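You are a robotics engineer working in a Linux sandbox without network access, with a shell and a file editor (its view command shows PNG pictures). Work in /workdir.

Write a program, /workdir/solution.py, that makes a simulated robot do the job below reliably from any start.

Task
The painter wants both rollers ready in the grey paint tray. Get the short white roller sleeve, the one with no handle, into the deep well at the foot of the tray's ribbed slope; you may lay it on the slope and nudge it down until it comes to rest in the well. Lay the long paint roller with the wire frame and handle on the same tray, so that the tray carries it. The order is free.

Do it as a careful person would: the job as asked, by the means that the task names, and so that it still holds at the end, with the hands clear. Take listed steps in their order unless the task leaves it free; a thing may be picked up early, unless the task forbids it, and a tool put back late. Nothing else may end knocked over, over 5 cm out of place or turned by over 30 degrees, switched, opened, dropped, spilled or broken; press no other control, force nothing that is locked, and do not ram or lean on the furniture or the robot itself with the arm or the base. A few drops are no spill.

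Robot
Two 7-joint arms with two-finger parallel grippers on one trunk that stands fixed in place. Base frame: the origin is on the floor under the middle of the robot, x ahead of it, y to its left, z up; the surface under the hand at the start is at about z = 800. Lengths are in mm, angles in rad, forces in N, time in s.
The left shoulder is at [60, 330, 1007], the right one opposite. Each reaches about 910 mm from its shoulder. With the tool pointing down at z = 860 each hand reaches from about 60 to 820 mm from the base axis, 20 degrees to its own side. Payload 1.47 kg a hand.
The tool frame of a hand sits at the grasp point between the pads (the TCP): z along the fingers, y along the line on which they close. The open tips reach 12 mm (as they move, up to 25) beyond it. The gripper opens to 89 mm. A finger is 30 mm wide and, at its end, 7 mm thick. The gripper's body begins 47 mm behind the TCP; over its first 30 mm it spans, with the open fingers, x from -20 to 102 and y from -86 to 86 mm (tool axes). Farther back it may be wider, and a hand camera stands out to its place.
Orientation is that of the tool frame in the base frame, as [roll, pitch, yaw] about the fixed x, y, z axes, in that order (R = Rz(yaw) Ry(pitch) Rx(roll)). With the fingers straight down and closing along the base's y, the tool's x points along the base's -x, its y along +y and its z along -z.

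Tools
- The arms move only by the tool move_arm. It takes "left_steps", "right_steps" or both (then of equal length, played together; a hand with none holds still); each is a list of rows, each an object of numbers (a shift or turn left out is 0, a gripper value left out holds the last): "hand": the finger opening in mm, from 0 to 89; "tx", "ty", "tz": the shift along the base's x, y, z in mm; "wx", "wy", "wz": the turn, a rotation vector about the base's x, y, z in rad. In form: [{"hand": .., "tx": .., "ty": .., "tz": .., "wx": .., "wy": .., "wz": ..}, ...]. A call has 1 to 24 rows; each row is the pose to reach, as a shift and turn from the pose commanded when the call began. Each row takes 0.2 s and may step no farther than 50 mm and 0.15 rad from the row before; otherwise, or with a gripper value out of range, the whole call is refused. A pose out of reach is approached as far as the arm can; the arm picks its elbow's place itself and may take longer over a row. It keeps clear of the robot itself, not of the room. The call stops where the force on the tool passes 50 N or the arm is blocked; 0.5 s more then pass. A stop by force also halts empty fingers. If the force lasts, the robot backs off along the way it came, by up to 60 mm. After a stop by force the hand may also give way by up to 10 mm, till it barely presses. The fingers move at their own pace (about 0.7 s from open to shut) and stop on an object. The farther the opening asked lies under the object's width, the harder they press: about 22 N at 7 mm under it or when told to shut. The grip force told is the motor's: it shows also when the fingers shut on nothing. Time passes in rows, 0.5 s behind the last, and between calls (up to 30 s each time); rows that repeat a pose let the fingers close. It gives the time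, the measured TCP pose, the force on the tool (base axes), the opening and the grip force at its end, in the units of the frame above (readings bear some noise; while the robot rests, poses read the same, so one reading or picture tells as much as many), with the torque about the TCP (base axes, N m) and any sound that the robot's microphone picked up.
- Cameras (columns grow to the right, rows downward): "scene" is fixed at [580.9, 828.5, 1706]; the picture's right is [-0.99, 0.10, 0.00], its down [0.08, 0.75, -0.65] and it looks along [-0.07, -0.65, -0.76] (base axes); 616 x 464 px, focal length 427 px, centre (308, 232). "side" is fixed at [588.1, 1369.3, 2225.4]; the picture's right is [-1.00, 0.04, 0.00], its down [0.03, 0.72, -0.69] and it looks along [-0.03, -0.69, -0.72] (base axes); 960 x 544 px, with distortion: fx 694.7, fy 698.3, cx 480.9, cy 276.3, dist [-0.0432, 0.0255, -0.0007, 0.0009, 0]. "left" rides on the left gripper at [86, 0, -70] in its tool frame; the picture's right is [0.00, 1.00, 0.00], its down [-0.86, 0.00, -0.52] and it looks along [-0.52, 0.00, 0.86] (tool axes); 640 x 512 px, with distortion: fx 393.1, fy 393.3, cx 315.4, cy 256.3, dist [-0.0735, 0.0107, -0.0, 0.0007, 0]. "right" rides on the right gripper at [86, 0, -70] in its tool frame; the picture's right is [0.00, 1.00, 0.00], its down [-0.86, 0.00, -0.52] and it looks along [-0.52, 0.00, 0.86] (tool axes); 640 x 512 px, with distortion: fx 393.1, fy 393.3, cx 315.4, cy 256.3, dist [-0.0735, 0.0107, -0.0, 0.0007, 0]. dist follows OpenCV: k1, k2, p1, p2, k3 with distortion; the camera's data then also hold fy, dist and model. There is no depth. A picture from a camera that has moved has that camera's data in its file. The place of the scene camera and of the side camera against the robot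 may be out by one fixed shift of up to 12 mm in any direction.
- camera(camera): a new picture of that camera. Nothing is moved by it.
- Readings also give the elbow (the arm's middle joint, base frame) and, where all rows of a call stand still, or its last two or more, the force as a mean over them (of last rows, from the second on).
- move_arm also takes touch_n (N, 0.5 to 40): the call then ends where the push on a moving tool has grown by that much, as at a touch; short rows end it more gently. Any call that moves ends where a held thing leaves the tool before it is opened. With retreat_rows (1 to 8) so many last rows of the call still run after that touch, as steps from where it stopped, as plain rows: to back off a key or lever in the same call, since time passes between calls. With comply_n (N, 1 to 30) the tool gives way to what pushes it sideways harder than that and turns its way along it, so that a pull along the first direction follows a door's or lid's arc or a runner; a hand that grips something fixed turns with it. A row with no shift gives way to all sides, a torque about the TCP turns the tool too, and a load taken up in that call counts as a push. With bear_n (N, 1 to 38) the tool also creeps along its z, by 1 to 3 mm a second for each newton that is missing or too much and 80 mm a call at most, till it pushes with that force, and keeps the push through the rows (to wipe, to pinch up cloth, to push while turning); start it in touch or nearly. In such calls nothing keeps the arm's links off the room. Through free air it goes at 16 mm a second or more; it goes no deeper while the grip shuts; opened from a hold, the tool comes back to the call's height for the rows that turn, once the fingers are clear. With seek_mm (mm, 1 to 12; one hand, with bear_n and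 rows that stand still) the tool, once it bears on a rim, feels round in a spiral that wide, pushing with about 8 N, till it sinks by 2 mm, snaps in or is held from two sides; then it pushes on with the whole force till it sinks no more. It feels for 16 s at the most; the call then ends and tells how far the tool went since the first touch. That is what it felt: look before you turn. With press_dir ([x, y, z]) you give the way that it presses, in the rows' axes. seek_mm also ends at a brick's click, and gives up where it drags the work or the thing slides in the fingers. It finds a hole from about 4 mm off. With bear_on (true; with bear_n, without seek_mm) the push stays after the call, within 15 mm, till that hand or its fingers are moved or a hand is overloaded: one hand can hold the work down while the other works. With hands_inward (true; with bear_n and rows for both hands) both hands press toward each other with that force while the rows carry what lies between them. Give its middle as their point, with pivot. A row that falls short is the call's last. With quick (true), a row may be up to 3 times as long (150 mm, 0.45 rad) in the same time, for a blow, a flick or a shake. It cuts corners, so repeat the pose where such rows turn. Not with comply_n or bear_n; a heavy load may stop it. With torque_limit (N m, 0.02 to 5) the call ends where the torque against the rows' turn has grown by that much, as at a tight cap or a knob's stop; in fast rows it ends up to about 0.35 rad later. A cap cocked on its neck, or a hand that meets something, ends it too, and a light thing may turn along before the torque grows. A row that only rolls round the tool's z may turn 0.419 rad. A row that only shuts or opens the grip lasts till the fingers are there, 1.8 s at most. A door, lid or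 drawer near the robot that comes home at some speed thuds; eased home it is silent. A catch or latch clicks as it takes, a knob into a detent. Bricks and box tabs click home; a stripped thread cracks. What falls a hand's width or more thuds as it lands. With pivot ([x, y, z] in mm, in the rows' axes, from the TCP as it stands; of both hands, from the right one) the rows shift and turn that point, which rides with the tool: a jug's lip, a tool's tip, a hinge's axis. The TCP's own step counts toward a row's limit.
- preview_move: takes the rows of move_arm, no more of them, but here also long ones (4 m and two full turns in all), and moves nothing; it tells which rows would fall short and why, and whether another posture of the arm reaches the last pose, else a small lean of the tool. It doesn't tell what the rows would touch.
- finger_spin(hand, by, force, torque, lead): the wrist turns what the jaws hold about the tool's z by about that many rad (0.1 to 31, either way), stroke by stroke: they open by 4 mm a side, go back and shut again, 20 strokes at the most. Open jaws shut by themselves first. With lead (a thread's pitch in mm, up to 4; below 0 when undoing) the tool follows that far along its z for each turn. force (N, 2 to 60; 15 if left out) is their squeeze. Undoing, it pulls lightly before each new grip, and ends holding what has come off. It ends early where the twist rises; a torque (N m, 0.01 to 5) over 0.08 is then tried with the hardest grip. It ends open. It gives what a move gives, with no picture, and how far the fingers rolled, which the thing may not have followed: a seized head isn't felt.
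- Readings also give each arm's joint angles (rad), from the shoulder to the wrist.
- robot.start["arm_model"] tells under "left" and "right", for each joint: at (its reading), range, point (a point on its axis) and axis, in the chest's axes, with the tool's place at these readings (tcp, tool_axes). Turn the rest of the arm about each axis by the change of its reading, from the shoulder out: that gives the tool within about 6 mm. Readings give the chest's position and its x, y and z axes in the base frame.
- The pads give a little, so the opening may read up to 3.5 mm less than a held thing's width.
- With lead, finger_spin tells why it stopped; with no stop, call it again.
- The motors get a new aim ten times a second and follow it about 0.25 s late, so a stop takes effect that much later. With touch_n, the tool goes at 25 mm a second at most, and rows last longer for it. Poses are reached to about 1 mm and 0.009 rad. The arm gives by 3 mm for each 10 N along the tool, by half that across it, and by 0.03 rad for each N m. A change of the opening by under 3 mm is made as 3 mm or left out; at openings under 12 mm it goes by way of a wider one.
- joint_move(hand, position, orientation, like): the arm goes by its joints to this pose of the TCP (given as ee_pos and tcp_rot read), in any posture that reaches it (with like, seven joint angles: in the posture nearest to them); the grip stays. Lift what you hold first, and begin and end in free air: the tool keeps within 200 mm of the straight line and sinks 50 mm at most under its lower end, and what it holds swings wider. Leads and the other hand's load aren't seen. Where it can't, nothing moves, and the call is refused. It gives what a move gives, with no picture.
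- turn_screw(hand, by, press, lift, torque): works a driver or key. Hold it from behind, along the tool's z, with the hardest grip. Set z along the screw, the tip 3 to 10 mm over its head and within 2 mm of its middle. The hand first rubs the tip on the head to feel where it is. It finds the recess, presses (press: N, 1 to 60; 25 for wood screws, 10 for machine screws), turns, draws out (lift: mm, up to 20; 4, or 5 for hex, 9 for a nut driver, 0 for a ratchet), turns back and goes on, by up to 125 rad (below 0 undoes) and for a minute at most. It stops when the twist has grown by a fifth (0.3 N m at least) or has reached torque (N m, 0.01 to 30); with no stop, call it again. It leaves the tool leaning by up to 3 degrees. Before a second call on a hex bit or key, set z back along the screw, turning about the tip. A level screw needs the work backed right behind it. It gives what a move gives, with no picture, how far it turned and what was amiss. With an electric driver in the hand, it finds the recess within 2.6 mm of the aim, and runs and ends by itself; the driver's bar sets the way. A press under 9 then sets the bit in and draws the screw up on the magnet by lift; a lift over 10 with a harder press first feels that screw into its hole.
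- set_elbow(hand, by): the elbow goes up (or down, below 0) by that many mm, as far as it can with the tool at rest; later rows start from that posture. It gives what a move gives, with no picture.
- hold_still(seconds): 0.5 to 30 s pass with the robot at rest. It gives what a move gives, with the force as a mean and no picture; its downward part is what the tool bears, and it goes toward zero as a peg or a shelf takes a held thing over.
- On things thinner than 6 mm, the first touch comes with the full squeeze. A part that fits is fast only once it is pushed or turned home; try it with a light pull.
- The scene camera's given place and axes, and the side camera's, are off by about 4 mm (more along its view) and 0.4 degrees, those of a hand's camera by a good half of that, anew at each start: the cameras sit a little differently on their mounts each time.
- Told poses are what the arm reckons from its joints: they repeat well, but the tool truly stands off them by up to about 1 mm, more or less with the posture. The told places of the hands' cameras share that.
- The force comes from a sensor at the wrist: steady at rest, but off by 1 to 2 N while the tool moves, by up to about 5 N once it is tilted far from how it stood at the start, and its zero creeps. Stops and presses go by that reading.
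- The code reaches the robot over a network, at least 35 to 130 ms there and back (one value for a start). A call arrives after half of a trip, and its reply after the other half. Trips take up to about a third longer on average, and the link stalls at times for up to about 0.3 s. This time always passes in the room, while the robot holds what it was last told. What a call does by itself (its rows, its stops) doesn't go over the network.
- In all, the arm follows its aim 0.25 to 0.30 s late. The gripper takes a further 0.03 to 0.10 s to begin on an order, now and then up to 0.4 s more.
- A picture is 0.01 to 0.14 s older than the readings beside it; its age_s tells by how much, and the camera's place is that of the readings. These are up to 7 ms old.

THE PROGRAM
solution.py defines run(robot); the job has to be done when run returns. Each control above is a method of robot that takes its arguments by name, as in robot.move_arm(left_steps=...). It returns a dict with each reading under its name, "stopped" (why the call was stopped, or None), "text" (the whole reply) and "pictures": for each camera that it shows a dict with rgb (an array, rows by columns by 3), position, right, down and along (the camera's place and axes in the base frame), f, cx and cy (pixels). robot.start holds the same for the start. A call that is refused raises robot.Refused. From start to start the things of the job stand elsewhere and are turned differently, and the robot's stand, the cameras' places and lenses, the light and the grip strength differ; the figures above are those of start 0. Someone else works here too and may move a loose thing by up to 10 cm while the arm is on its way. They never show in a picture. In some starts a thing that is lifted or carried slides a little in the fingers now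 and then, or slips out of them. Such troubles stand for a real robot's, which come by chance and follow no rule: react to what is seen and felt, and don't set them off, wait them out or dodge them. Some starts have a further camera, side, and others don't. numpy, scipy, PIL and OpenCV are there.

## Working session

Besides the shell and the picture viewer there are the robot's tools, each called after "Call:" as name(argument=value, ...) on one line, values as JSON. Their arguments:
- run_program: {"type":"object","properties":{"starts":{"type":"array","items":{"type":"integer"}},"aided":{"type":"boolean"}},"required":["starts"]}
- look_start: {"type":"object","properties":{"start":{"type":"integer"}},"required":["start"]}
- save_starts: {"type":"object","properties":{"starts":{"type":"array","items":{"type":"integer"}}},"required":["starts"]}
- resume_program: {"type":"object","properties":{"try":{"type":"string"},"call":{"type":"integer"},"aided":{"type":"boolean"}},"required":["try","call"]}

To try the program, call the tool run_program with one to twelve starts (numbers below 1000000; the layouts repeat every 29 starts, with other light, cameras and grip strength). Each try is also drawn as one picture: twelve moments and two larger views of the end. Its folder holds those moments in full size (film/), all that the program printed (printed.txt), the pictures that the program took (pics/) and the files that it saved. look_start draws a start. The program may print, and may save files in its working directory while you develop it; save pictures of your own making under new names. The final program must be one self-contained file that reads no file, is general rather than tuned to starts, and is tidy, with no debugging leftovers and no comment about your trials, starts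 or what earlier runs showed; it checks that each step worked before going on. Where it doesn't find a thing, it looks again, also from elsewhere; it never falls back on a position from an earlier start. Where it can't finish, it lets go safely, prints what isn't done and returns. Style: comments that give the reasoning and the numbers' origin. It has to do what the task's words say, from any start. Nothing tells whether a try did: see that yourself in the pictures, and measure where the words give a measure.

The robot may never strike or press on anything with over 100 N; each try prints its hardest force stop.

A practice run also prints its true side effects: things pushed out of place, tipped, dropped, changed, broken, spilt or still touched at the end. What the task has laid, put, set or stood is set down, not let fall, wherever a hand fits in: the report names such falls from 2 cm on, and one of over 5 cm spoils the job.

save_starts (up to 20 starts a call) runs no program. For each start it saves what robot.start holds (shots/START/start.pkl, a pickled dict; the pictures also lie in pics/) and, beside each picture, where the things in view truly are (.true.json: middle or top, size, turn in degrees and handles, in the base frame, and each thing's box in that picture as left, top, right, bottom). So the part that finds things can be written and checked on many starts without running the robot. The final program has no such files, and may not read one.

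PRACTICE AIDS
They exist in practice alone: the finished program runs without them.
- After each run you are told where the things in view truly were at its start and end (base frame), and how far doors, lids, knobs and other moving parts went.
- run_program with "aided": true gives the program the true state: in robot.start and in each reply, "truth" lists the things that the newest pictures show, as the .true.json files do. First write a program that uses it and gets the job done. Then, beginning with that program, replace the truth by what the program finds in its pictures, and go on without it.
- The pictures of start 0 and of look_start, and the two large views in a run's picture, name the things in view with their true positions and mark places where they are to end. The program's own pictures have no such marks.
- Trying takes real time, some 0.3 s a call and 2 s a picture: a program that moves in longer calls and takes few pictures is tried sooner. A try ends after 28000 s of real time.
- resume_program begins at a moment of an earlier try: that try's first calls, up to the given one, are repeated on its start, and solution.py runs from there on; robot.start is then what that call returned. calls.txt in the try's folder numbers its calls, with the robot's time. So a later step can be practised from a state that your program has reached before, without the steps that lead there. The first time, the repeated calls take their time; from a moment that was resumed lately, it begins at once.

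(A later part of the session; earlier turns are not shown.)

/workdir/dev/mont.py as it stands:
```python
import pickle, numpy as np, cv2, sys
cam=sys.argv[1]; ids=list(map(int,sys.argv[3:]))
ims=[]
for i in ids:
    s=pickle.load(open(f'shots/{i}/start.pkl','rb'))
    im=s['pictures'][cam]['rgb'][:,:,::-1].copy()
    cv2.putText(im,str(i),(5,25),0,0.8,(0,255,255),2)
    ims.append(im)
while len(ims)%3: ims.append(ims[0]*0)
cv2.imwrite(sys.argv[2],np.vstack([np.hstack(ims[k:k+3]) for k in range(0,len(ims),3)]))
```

View /workdir/dev/m1.png

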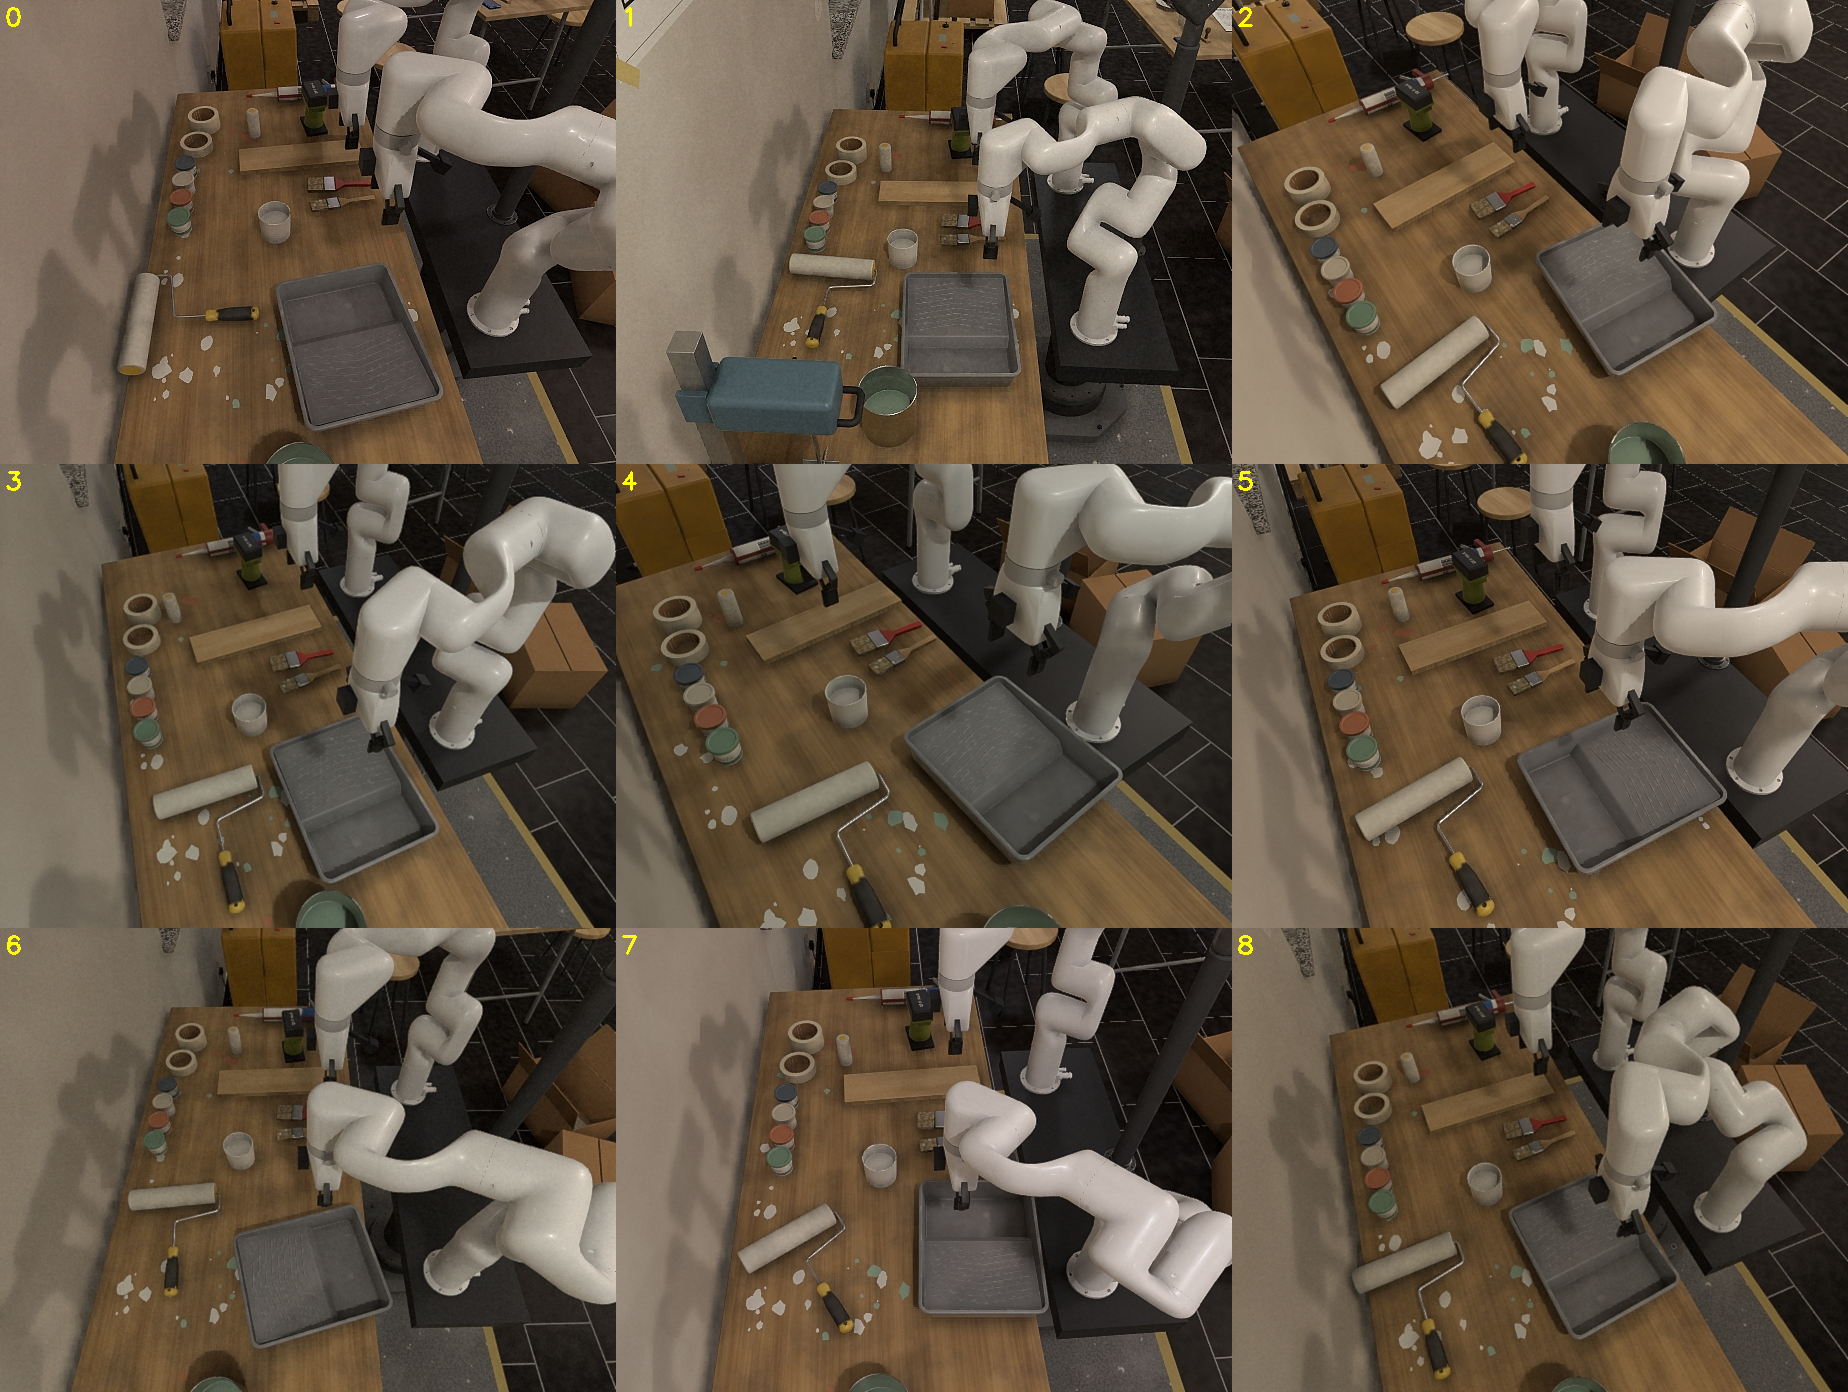

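View /workdir/dev/m2.png

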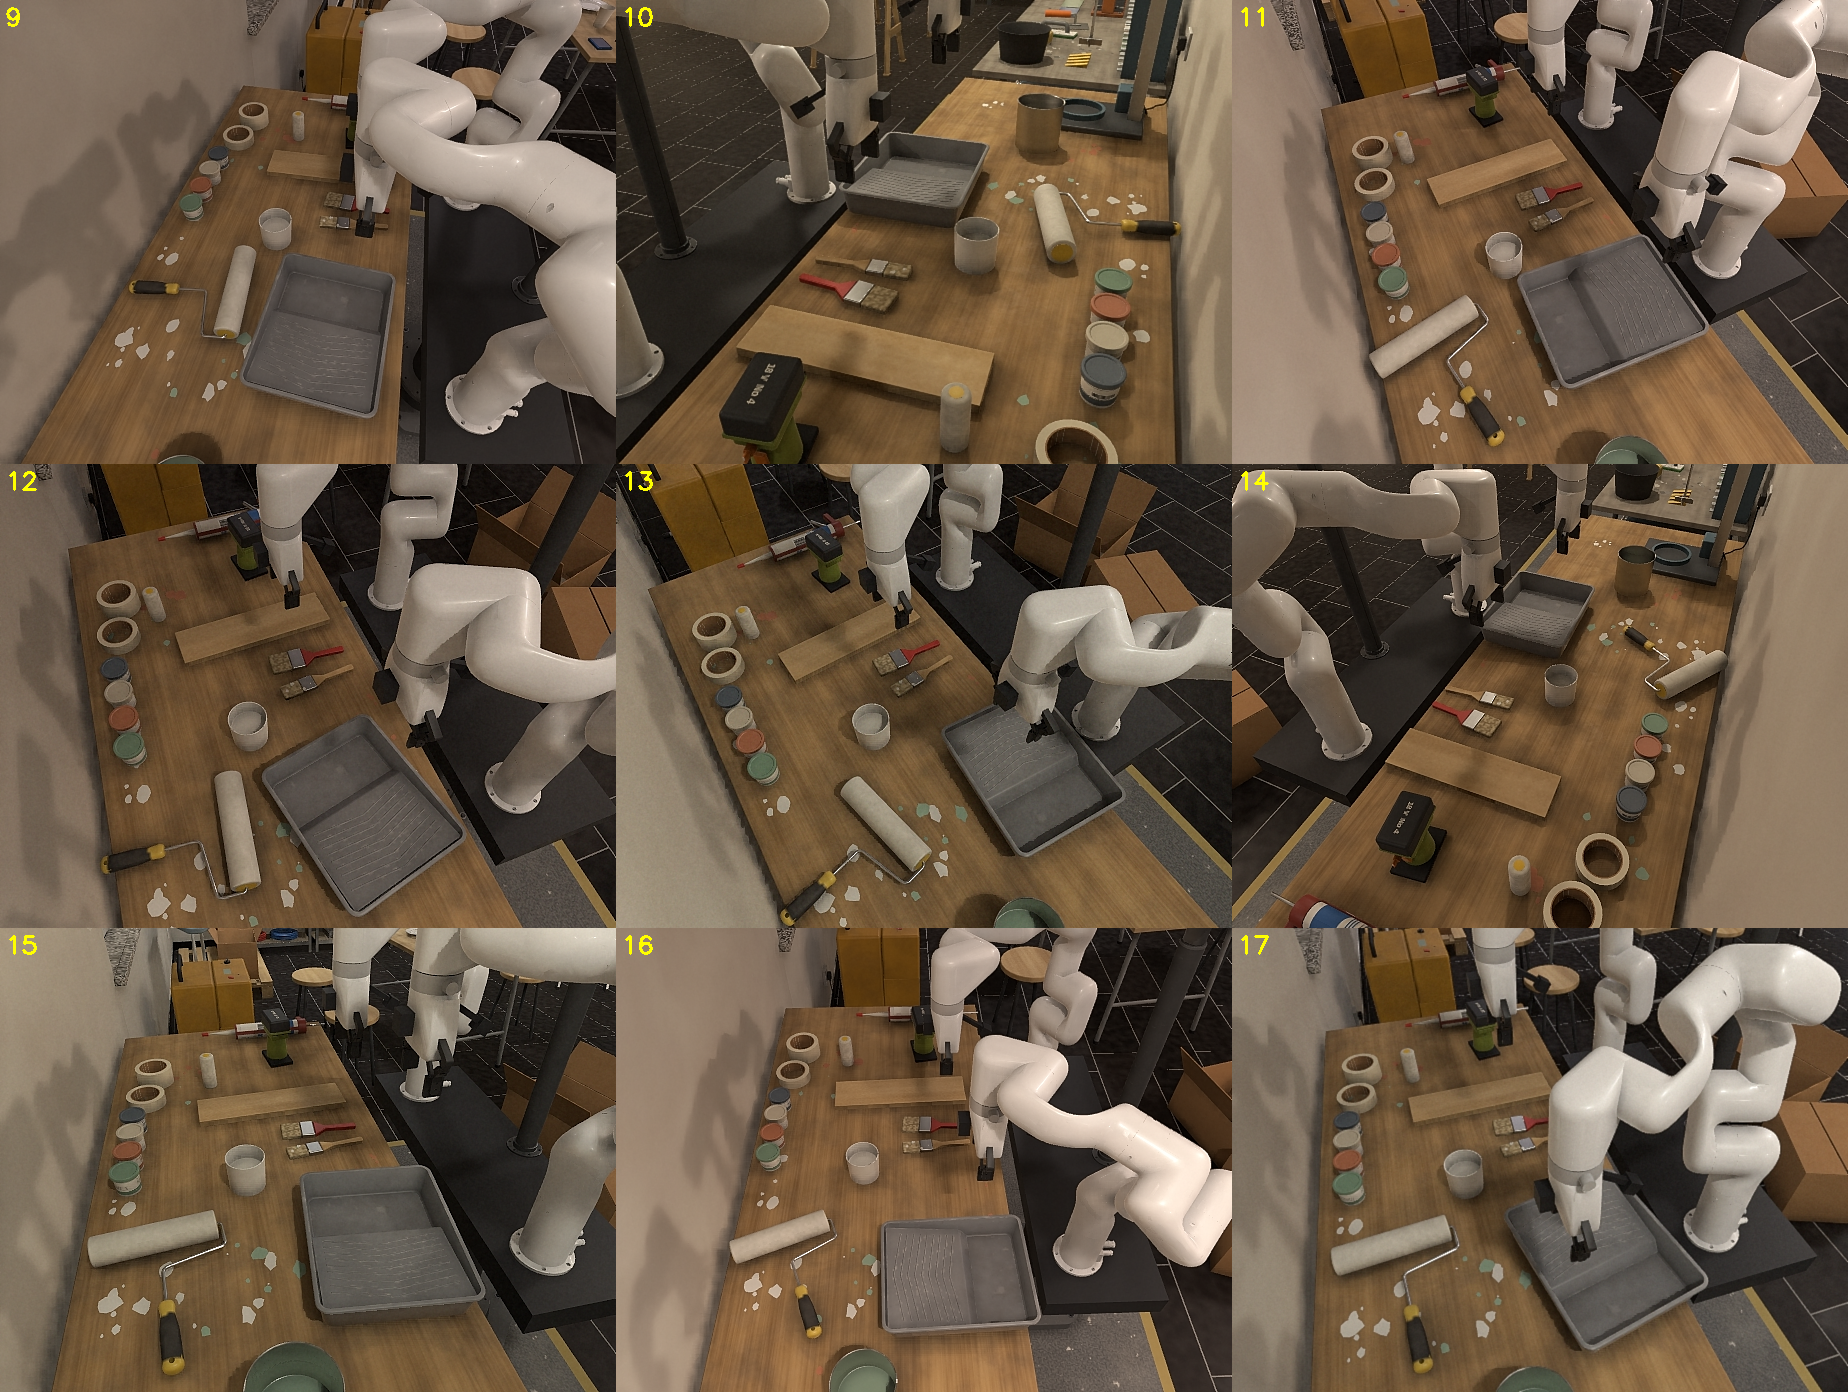

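```bash
cd /workdir; python3 dev/mont.py left dev/m4.png 1 5 6 9 10 16; python3 - <<'E'
import cv2
im=cv2.imread('shots/4/pics/000_scene.png')
cv2.imwrite('dev/c1.png',cv2.resize(im[180:464,110:540],None,fx=3,fy=3,interpolation=cv2.INTER_CUBIC))
E
```

```text
(no output)
```

View /workdir/dev/m4.png

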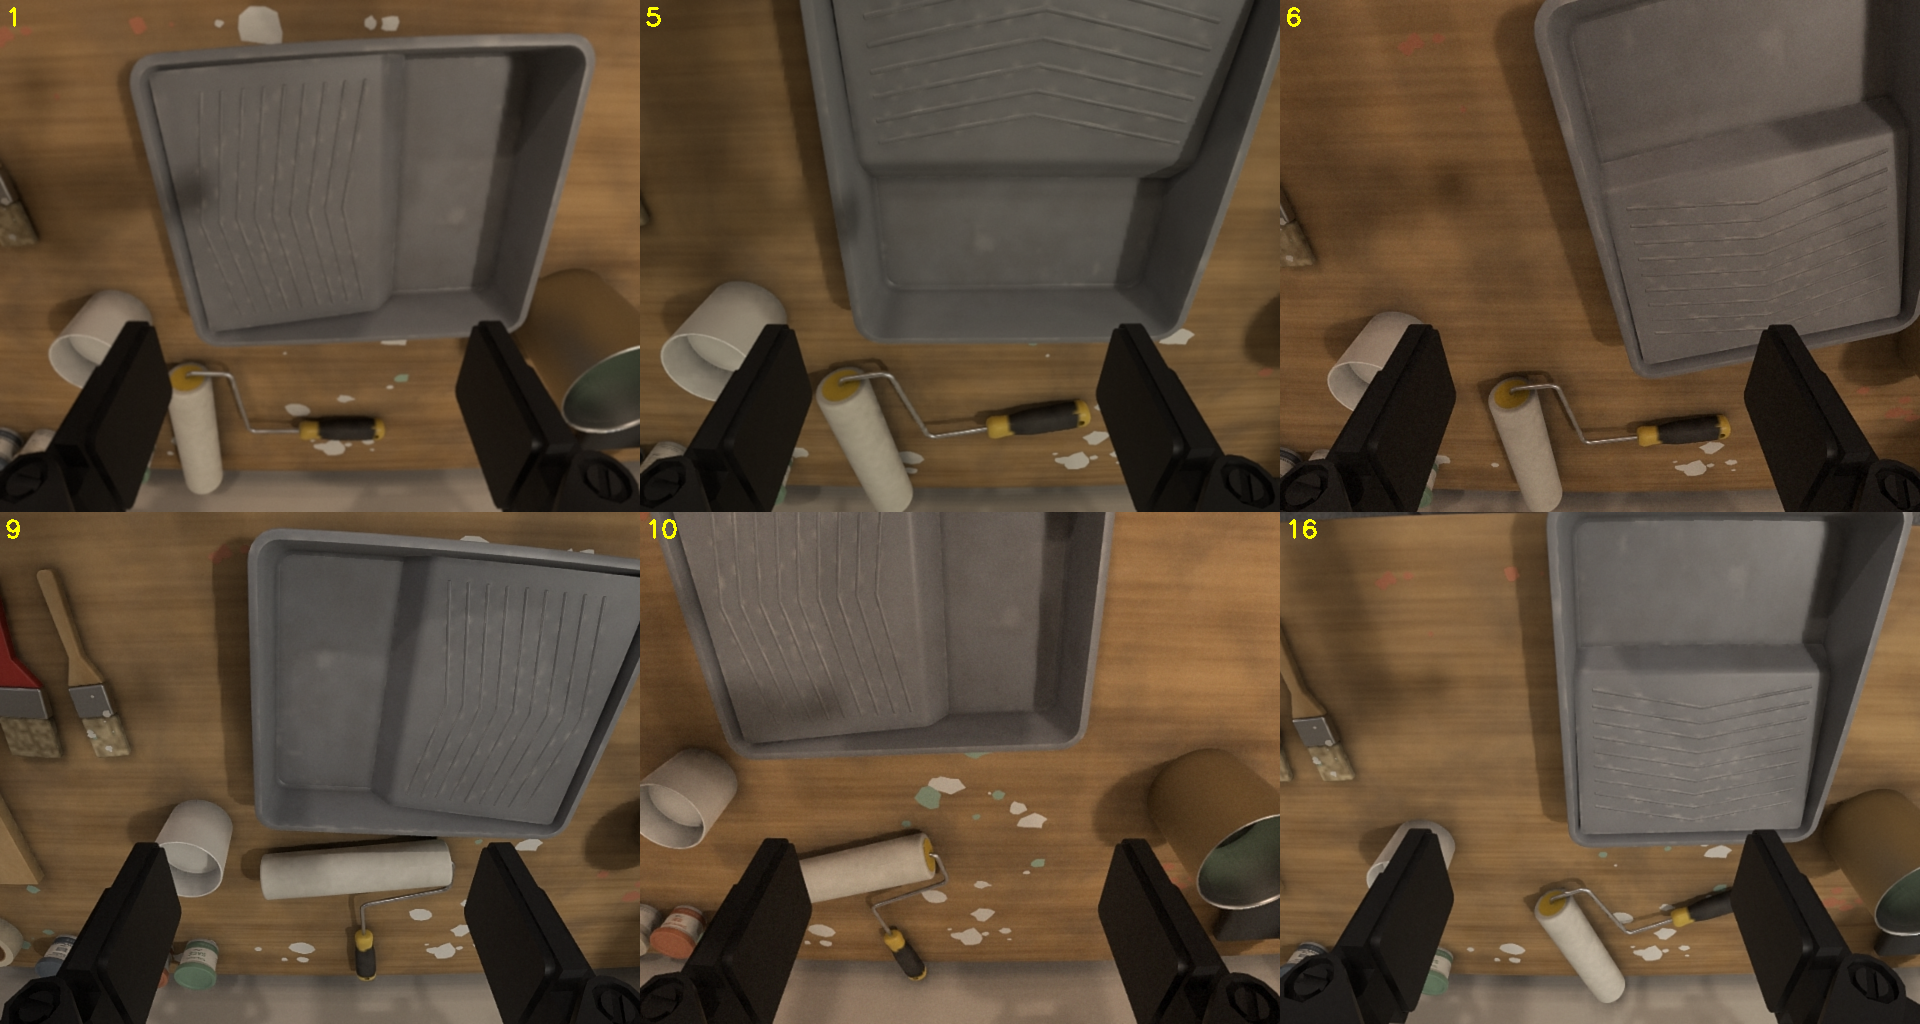

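```bash
cd /workdir; cat > dev/base.py <<'E'
import numpy as np, pickle
from scipy.spatial.transform import Rotation as Rot
def rpy(r): return Rot.from_euler('xyz', r).as_matrix()
def Rz(a): return Rot.from_rotvec([0,0,a]).as_matrix()
def rv(v): return Rot.from_rotvec(v).as_matrix()
DOWN=np.diag([-1.,1,-1])
class Bot:
    def __init__(s, robot): s.r=robot; s.last=robot.start; s.log=[]
    def pose(s,a): return np.array(s.last[a+'_ee_pos'],float), rpy(s.last[a+'_tcp_rot'])
    def call(s,name,**k):
        o=getattr(s.r,name)(**k)
        if 'left_ee_pos' in o: s.last=o
        return o
    def goto(s,a,p,R=None,hand=None,step=40,ast=0.12,hold=0,**kw):
        while True:
            p0,R0=s.pose(a)
            if R is None: R=R0
            d=np.array(p,float)-p0; w=Rot.from_matrix(R@R0.T).as_rotvec()
            n=int(max(1,np.ceil(np.linalg.norm(d)/step),np.ceil(np.linalg.norm(w)/ast)))
            rows=[]
            for i in list(range(1,n+1))+[n]*hold:
                f=i/n
                r=dict(tx=d[0]*f,ty=d[1]*f,tz=d[2]*f,wx=w[0]*f,wy=w[1]*f,wz=w[2]*f)
                if hand is not None: r['hand']=hand
                rows.append({k:float(v) for k,v in r.items()})
            o=s.call('move_arm',**{a+'_steps':rows[:24]},**kw)
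            if len(rows)<=24 or o['stopped']: break
        p1,R1=s.pose(a)
        print(a,'goto',np.round(p,1),'err',np.round(p1-p,1),round(np.linalg.norm(Rot.from_matrix(R@R1.T).as_rotvec()),3),'stop',o['stopped'],'open',o[a+'_opening'],o[a+'_finger_force'],'F',o[a+'_force'],o[a+'_ft_torque'],'q',o[a+'_joint angles'],list(o.get('pictures',{})))
        return o
    def grip(s,a,h):
        o=s.call('move_arm',**{a+'_steps':[{'hand':float(h)}]})
        print(a,'grip',h,o[a+'_opening'],o[a+'_finger_force'],o[a+'_force'],o[a+'_ft_torque'],o['stopped'],o[a+'_ee_pos']); return o
    def pic(s,c,tag=''):
        o=s.r.camera(camera=c); p=o['pictures'][c]
        s.log.append(dict(cam=c,tag=tag,pic=p,truth=o.get('truth'),last={k:v for k,v in s.last.items() if k not in('pictures',)}))
        return o
    def save(s): pickle.dump(s.log,open('log.pkl','wb'))
def thing(o,n):
    for t in o['truth']:
        if t['name']==n and 'centre' in t: return t
E
cat > dev/e1.py <<'E'
def run(robot):
    b=Bot(robot)
    print(robot.start['truth'])
    tr=thing(robot.start,'paint tray'); ro=thing(robot.start,'paint roller'); sl=thing(robot.start,'roller sleeve')
    c=np.array(tr['centre']); 
    look=rv([0,0.545,0])@DOWN   # camera straight down
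    o=b.goto('left',[c[0]+20,c[1],1080],look); print(o['text']); print(o.keys())
    o=b.pic('left','tray'); print(o['text']); print(o.keys())
    b.goto('left',[c[0]+20,c[1]-130,1020],look); b.pic('left','tray')
    b.goto('left',[c[0]+20,c[1]+130,1020],look); b.pic('left','tray')
    b.goto('left',[c[0]+100,c[1]+80,960],DOWN); b.pic('left','tray')
    b.goto('left',[c[0]-50,c[1]-30,960],DOWN); b.pic('left','tray')
    r=np.array(ro['centre'])
    b.goto('left',[r[0]-60,r[1],1030],rv([0,0.3,0])@DOWN); b.pic('left','roller')
    b.goto('left',[r[0]-30,r[1]-80,950],DOWN); b.pic('left','roller')
    b.goto('left',[r[0]-30,r[1]+70,950],DOWN); b.pic('left','roller')
    s=np.array(sl['centre'])
    b.goto('right',[s[0]-100,s[1],1100],DOWN); b.pic('right','sleeve')
    b.goto('right',[s[0],s[1],980],DOWN); b.pic('right','sleeve')
    # head grasp
    yaw=np.radians(ro['yaw']); u=np.array([np.cos(yaw),np.sin(yaw),0]); v=np.array([-u[1],u[0],0])
    h=r+u*120.5+v*6
    R=Rz(yaw+np.pi/2)@DOWN
    b.goto('left',h+[0,0,100],R,hand=80); b.pic('left','pre')
    b.goto('left',h+[0,0,4],R,step=20,touch_n=8); b.pic('left','at')
    b.grip('left',0); b.pic('left','grip')
    b.goto('left',h+[0,0,60],R,step=15); o=b.call('hold_still',seconds=1); print(o['text']); o=b.pic('scene','lift'); print(thing(o,'paint roller'))
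    b.pic('left','lift')
    b.goto('left',h+[0,0,2],R,step=15,touch_n=3); b.grip('left',80); b.goto('left',h+[0,0,120],R)
    b.goto('right',[s[0],s[1],882],DOWN,touch_n=8); b.grip('right',0); b.pic('right','grip')
    b.goto('right',[s[0],s[1],960],DOWN); o=b.call('hold_still',seconds=1); print(o['text']); b.pic('right','lift')
    b.goto('right',[s[0],s[1],878],DOWN,touch_n=3); b.grip('right',80);b.goto('right',[s[0],s[1],1000],DOWN)
    b.save()
E
cat dev/base.py dev/e1.py > solution.py
```

```text
(no output)
```

Call:
run_program(starts=[4], aided=true)

```text
start 4: the program ran to its end; ended at 56 s after 42 calls; force stops 0; side effects: none; picture: runs/003_start4/film.png
truly, at the start (base frame, mm): roller sleeve middle [642.0, -399.0, 850.0], turned -86.0 degrees; paint tray top [342.0, 456.0, 804.0], turned -85.0 degrees; paint roller middle [703.0, 334.0, 829.0], turned -94.0 degrees; paint tray middle [351.0, 351.0, 832.0], turned -85.0 degrees; primer pot middle [540.0, 40.0, 840.0], turned -90.0 degrees; dusting brush middle [338.0, -129.0, 806.0], turned -94.0 degrees; paint brush middle [338.0, -51.0, 806.0], turned -85.0 degrees; shelf board middle [440.0, -270.0, 809.0], turned -88.0 degrees; tester pot middle [800.0, -75.0, 828.0], turned -98.0 degrees; tester pot middle [800.0, -150.0, 828.0], turned -84.0 degrees; tester pot middle [800.0, 0.0, 828.0], turned -94.0 degrees; tester pot middle [800.0, -225.0, 828.0], turned -105.0 degrees; battery pack middle [430.0, -480.0, 926.0], turned -82.0 degrees
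truly, at the end (base frame, mm): roller sleeve middle [642.0, -399.0, 850.0], turned -86.0 degrees; paint tray top [342.0, 456.0, 804.0], turned -85.0 degrees; paint roller middle [704.0, 334.0, 829.0], turned -94.0 degrees; paint tray middle [351.0, 351.0, 832.0], turned -85.0 degrees; masking tape roll middle [760.0, -480.0, 825.0], turned -90.0 degrees; masking tape roll middle [780.0, -360.0, 815.0], turned -90.0 degrees; battery pack middle [430.0, -480.0, 926.0], turned -82.0 degrees; primer pot middle [540.0, 40.0, 840.0], turned -90.0 degrees; tester pot middle [800.0, 0.0, 828.0], turned -94.0 degrees; palm sander middle [430.0, -480.0, 851.0], turned -82.0 degrees; tester pot middle [800.0, -225.0, 828.0], turned -105.0 degrees; shelf board middle [440.0, -270.0, 809.0], turned -88.0 degrees; nozzle cap middle [652.0, -660.0, 826.0], turned 90.0 degrees; tester pot middle [800.0, -75.0, 828.0], turned -98.0 degrees; tester pot middle [800.0, -150.0, 828.0], turned -84.0 degrees; sealant gun middle [435.0, -708.0, 817.0], turned 90.0 degrees
'yaw': -94.0, 'tilt': 1, 'foot_top_z': [855.0, 918.0], 'handles': [[710.0, 427.0, 874.0]]}
left goto [700.6 213.4 831. ] err [ 0.5 -0.1  1.8] 0.001 stop stopped in row 4 (left hand): the force on the tool changed by as much as was asked; the commanded pose now lies on the row's line, as far along as the tool got open 57.6 27.6 F [-0.1, -0.4, -2.0] [-0.09, -0.09, 0.01] q [2.655, -1.164, -1.925, 1.265, -1.068, 1.384, -2.553] []
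left grip 80 79.7 0.2 [-0.1, -0.1, -0.4] [0.02, -0.01, 0.0] None [700.5, 213.7, 832.3]
left goto [700.6 213.4 949. ] err [-0.1  0.1  1.2] 0.002 stop None open 79.7 0.0 F [-0.5, 0.3, 0.3] [-0.02, -0.07, 0.0] q [2.716, -1.044, -1.841, 1.079, -0.984, 1.604, -2.621] []
right goto [ 642. -399.  882.] err [-0.2 -0.6 -0.1] 0.003 stop None open 88.8 0.0 F [0.4, -0.1, 0.6] [0.01, 0.06, 0.0] q [-1.052, 1.208, 1.546, 1.574, -1.208, 1.548, -2.625] []
right grip 0 32.9 26.8 [-0.1, 0.0, 2.6] [0.0, 0.03, 0.0] None [642.0, -399.0, 882.4]
right goto [ 642. -399.  960.] err [-0.3 -0.1 -0.9] 0.003 stop None open 32.9 27.3 F [0.2, -0.2, -0.5] [0.01, 0.03, 0.01] q [-1.018, 1.119, 1.63, 1.456, -1.126, 1.676, -2.665] []
t: 49.7
left_ee_pos: [700.8, 213.2, 949.6]
left_tcp_rot: [-3.141, 0.0, 3.073]
left_force: [-0.4, -0.3, -0.3]
left_mean force: [-0.46, -0.28, -0.28]
left_ft_torque: [0.05, -0.05, 0.0]
left_opening: 79.7
left_finger_force: 0.1
left_joint angles: [2.717, -1.044, -1.843, 1.077, -0.984, 1.606, -2.621]
left_elbow: [318.2, 390.9, 1142.0]
right_ee_pos: [641.8, -398.6, 959.0]
right_tcp_rot: [-3.142, 0.0, 3.14]
right_force: [0.1, -0.2, -0.4]
right_mean force: [0.08, -0.1, -0.26]
right_ft_torque: [0.02, 0.03, 0.0]
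right_opening: 32.9
right_finger_force: 27.1
right_joint angles: [-1.018, 1.119, 1.63, 1.456, -1.126, 1.674, -2.665]
right_elbow: [242.0, -525.9, 1137.8]
chest position: [-0.1, -0.0, 1007.1]
chest axes: [[1.0, 0.0, 0.0], [0.0, 1.0, 0.0], [0.0, 0.0, 1.0]]
right goto [ 642. -399.  878.] err [ 0.1 -0.2  4.4] 0.002 stop stopped in row 3 (right hand): the force on the tool changed by as much as was asked; the commanded pose now lies on the row's line, as far along as the tool got open 32.9 27.4 F [0.4, 0.2, 0.4] [-0.01, 0.02, 0.0] q [-1.051, 1.208, 1.546, 1.574, -1.208, 1.548, -2.625] []
right grip 80 79.9 0.0 [0.2, 0.1, 0.1] [-0.02, 0.03, 0.01] None [642.1, -399.3, 882.3]
right goto [ 642. -399. 1000.] err [-0.4 -0.5  0.1] 0.002 stop None open 79.9 0.1 F [0.2, -0.4, 0.0] [0.05, 0.04, 0.0] q [-0.983, 1.063, 1.653, 1.363, -1.084, 1.742, -2.698] []
```

```bash
cd /workdir; ls runs/003_start4 runs/003_start4/pics | head -80; tail -n +2 runs/003_start4/printed.txt | cut -c1-330 | head -90 | grep -v -E '^(right_|chest)'
```

```text
runs/003_start4:
calls.txt
film
film.png
log.pkl
pics
printed.txt
solution.py

runs/003_start4/pics:
000_left.json
000_left.png
000_right.json
000_right.png
000_scene.json
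000_scene.png
000_side.json
000_side.png
002_left.json
002_left.png
004_left.json
004_left.png
007_left.json
007_left.png
009_left.json
009_left.png
011_left.json
011_left.png
014_left.json
014_left.png
016_left.json
016_left.png
018_left.json
018_left.png
021_right.json
021_right.png
023_right.json
023_right.png
025_left.json
025_left.png
028_left.json
028_left.png
030_left.json
030_left.png
034_scene.json
034_scene.png
035_left.json
035_left.png
043_right.json
043_right.png
046_right.json
046_right.png
left goto [ 371.  351. 1080.] err [0.4 0.5 0.5] 0.004 stop None open 88.8 0.2 F [-0.2, 0.1, -0.2] [0.0, 0.0, -0.03] q [1.21, -0.25, -1.112, 1.806, -0.148, 1.988, -2.995] []
t: 1.7
left_ee_pos: [371.4, 351.5, 1080.5]
left_tcp_rot: [3.142, -0.543, 3.138]
left_force: [-0.2, 0.1, -0.2]
left_ft_torque: [0.0, 0.0, -0.03]
left_opening: 88.8
left_finger_force: 0.2
left_joint angles: [1.21, -0.25, -1.112, 1.806, -0.148, 1.988, -2.995]
left_elbow: [86.0, 393.0, 1297.1]
left joints allow a turn about the tool's z of: [1.571, -6.109]
dict_keys(['stopped', 'text', 't', 'left_ee_pos', 'left_tcp_rot', 'left_force', 'left_ft_torque', 'left_opening', 'left_finger_force', 'left_joint angles', 'left_elbow', 'right_ee_pos', 'right_tcp_rot', 'right_force', 'right_ft_torque', 'right_opening', 'right_finger_force', 'right_joint angles', 'right_elbow', "left joints allo
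taken
dict_keys(['stopped', 'text', 'taken', 'truth', 'pictures'])
left goto [ 371.  221. 1020.] err [-0.6 -0.5 -0.9] 0.007 stop None open 88.8 0.1 F [0.0, -0.1, -0.2] [0.02, 0.02, -0.04] q [1.283, -0.099, -1.0, 1.944, 0.075, 1.775, -2.834] []
left goto [ 371.  481. 1020.] err [ 0.3 -0.3  0.9] 0.005 stop None open 88.8 0.0 F [-0.3, -0.3, 0.0] [0.03, -0.03, -0.06] q [1.396, -0.59, -1.398, 1.855, -0.515, 1.969, -3.009] []
left goto [451. 431. 960.] err [-0.6 -0.1 -0.2] 0.004 stop None open 88.8 0.0 F [0.1, 0.3, -0.2] [-0.04, 0.01, 0.01] q [1.264, -0.89, -1.192, 2.222, -0.822, 1.421, -2.724] []
left goto [301. 321. 960.] err [ 0.6  0.9 -0.2] 0.003 stop None open 88.8 0.0 F [-0.4, -0.3, -0.4] [0.04, -0.06, 0.01] q [0.988, -1.155, -0.698, 2.684, -0.63, 1.515, -2.443] []
left goto [ 643.  334. 1030.] err [ 0.  -1.2  0. ] 0.007 stop None open 88.8 0.0 F [0.3, -0.7, -0.2] [0.07, 0.06, -0.04] q [2.899, -0.998, -2.115, 0.482, -0.782, 2.145, -2.925] []
left goto [673. 254. 950.] err [0.5 1.3 0.3] 0.008 stop None open 88.8 0.1 F [0.0, -0.2, 0.1] [0.02, 0.01, 0.0] q [2.51, -0.967, -1.808, 1.3, -0.922, 1.539, -2.56] []
left goto [673. 404. 950.] err [-0.2  0.9 -0.2] 0.006 stop None open 88.8 0.1 F [-0.1, -0.1, -0.3] [0.01, -0.01, 0.0] q [2.257, -0.974, -1.789, 1.316, -0.946, 1.539, -2.787] []
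right goto [ 542. -399. 1100.] err [-0.6 -0.3  0.4] 0.003 stop None open 88.8 0.0 F [0.4, 0.0, 0.4] [0.01, 0.07, 0.0] q [-1.265, 0.956, 1.955, 1.539, -0.927, 1.901, -2.632] []
right goto [ 642. -399.  980.] err [ 0.5 -0.4 -0.8] 0.004 stop None open 88.8 0.1 F [-0.1, -0.2, 0.2] [0.01, -0.01, 0.0] q [-0.997, 1.098, 1.646, 1.405, -1.112, 1.716, -2.681] []
left goto [700.6 213.4 929. ] err [ 0.5 -0.7  0.4] 0.004 stop None open 79.9 0.1 F [0.2, 0.2, -0.4] [-0.01, 0.03, 0.0] q [2.7, -1.061, -1.854, 1.126, -0.997, 1.562, -2.606] []
left goto [700.6 213.4 833. ] err [-0.3 -0.7 -0.3] 0.007 stop None open 79.9 0.1 F [-0.1, -0.2, -0.3] [0.04, -0.01, 0.0] q [2.656, -1.157, -1.936, 1.265, -1.052, 1.379, -2.559] []
left grip 0 57.6 28.3 [-0.3, -0.3, 0.1] [0.02, -0.04, -0.02] None [700.3, 212.7, 832.8]
left goto [700.6 213.4 889. ] err [-0.4 -0.1  0.1] 0.005 stop None open 57.6 27.8 F [-0.2, -0.1, -2.7] [-0.14, -0.08, 0.0] q [2.667, -1.091, -1.888, 1.211, -1.014, 1.473, -2.578] []
t: 33.9
left_ee_pos: [700.3, 213.5, 889.6]
left_tcp_rot: [3.138, 0.005, 3.074]
left_force: [-0.2, -0.2, -2.4]
left_mean force: [-0.21, -0.26, -2.39]
left_ft_torque: [-0.12, -0.05, 0.0]
left_opening: 57.6
left_finger_force: 27.6
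left_joint angles: [2.665, -1.089, -1.888, 1.213, -1.014, 1.471, -2.578]
left_elbow: [319.8, 408.0, 1128.0]
{'name': 'paint roller', 'centre': [703.0, 334.0, 886.0], 'size': [299.0, 245.0, 58.0], 'yaw': -94.0, 'tilt': 1, 'foot_top_z': [855.0, 918.0], 'handles': [[710.0, 427.0, 874.0]]}
left goto [700.6 213.4 831. ] err [ 0.5 -0.1  1.8] 0.001 stop stopped in row 4 (left hand): the force on the tool changed by as much as was asked; the commanded pose now lies on the row's line, as far along as the tool got open 57.6 27.6 F [-0.1, -0.4, -2.0] [-0.09, -0.09, 0.01] q [2.655, -1.164, -1.925, 1.265, -1.068, 1.384, -2
left grip 80 79.7 0.2 [-0.1, -0.1, -0.4] [0.02, -0.01, 0.0] None [700.5, 213.7, 832.3]
left goto [700.6 213.4 949. ] err [-0.1  0.1  1.2] 0.002 stop None open 79.7 0.0 F [-0.5, 0.3, 0.3] [-0.02, -0.07, 0.0] q [2.716, -1.044, -1.841, 1.079, -0.984, 1.604, -2.621] []
right goto [ 642. -399.  882.] err [-0.2 -0.6 -0.1] 0.003 stop None open 88.8 0.0 F [0.4, -0.1, 0.6] [0.01, 0.06, 0.0] q [-1.052, 1.208, 1.546, 1.574, -1.208, 1.548, -2.625] []
right grip 0 32.9 26.8 [-0.1, 0.0, 2.6] [0.0, 0.03, 0.0] None [642.0, -399.0, 882.4]
right goto [ 642. -399.  960.] err [-0.3 -0.1 -0.9] 0.003 stop None open 32.9 27.3 F [0.2, -0.2, -0.5] [0.01, 0.03, 0.01] q [-1.018, 1.119, 1.63, 1.456, -1.126, 1.676, -2.665] []
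t: 49.7
left_ee_pos: [700.8, 213.2, 949.6]
left_tcp_rot: [-3.141, 0.0, 3.073]
left_force: [-0.4, -0.3, -0.3]
left_mean force: [-0.46, -0.28, -0.28]
left_ft_torque: [0.05, -0.05, 0.0]
left_opening: 79.7
left_finger_force: 0.1
left_joint angles: [2.717, -1.044, -1.843, 1.077, -0.984, 1.606, -2.621]
left_elbow: [318.2, 390.9, 1142.0]
right goto [ 642. -399.  878.] err [ 0.1 -0.2  4.4] 0.002 stop stopped in row 3 (right hand): the force on the tool changed by as much as was asked; the commanded pose now lies on the row's line, as far along as the tool got open 32.9 27.4 F [0.4, 0.2, 0.4] [-0.01, 0.02, 0.0] q [-1.051, 1.208, 1.546, 1.574, -1.208, 1.548, -2.625
right grip 80 79.9 0.0 [0.2, 0.1, 0.1] [-0.02, 0.03, 0.01] None [642.1, -399.3, 882.3]
right goto [ 642. -399. 1000.] err [-0.4 -0.5  0.1] 0.002 stop None open 79.9 0.1 F [0.2, -0.4, 0.0] [0.05, 0.04, 0.0] q [-0.983, 1.063, 1.653, 1.363, -1.084, 1.742, -2.698] []
```

View /workdir/runs/003_start4/film.png

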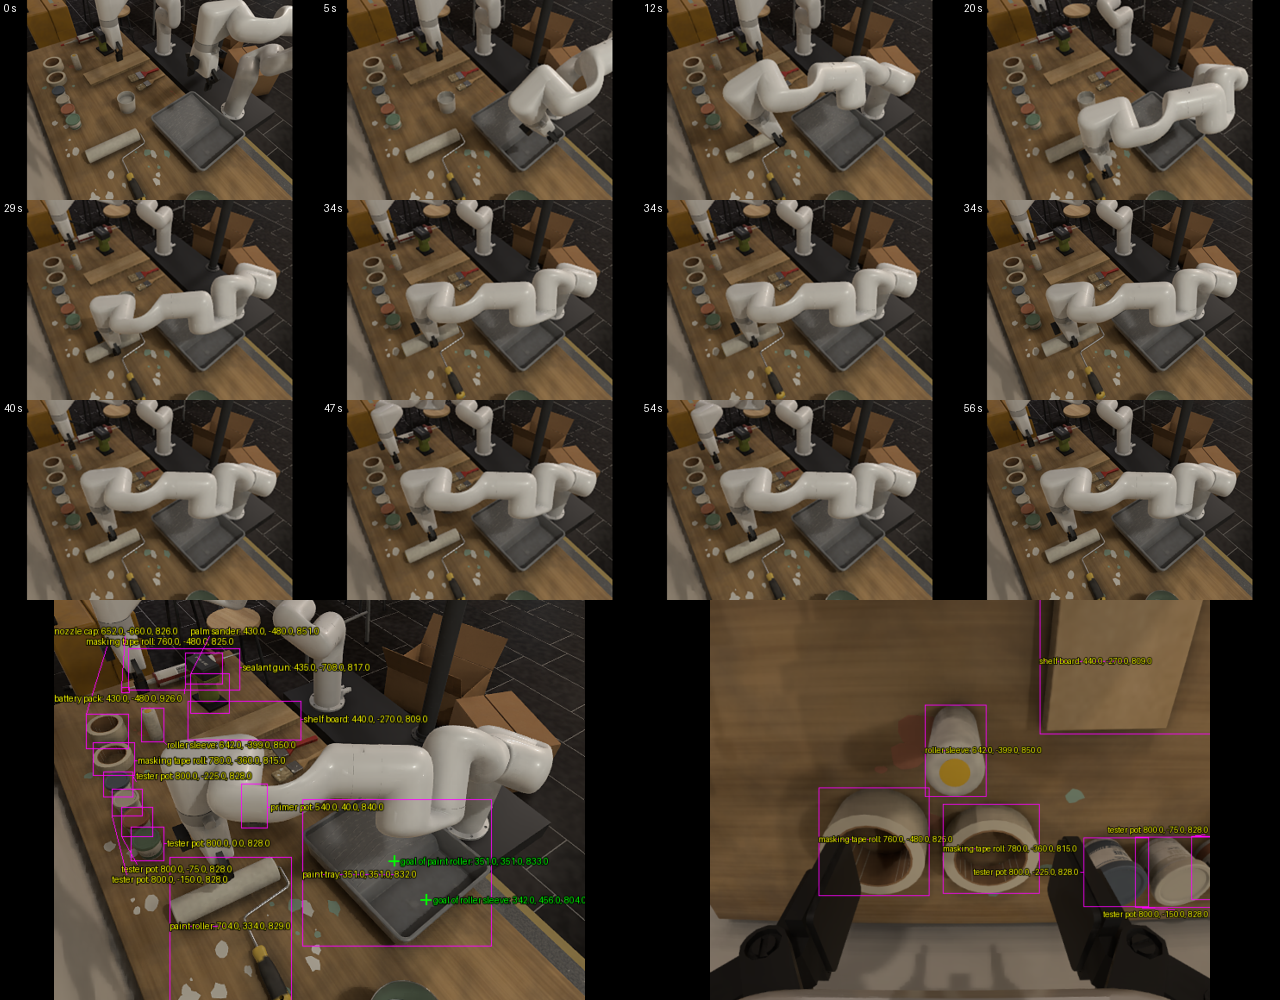

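```bash
cd /workdir; cat > dev/mm.py <<'E'
import sys,cv2,numpy as np,os
out=sys.argv[1]; n=int(sys.argv[2]); ims=[]
for f in sys.argv[3:]:
    im=cv2.imread(f); im=cv2.resize(im,(640,512)) if im.shape[:2]!=(512,640) else im
    cv2.putText(im,os.path.basename(f),(5,18),0,0.6,(0,255,255),1); ims.append(im)
while len(ims)%n: ims.append(ims[0]*0)
cv2.imwrite(out,np.vstack([np.hstack(ims[k:k+n]) for k in range(0,len(ims),n)]))
E
P=runs/003_start4/pics; python3 dev/mm.py dev/a.png 3 $P/002_left.png $P/004_left.png $P/007_left.png $P/009_left.png $P/014_left.png $P/016_left.png $P/018_left.png $P/025_left.png $P/030_left.png $P/021_right.png $P/023_right.png $P/046_right.png
```

```text
(no output)
```

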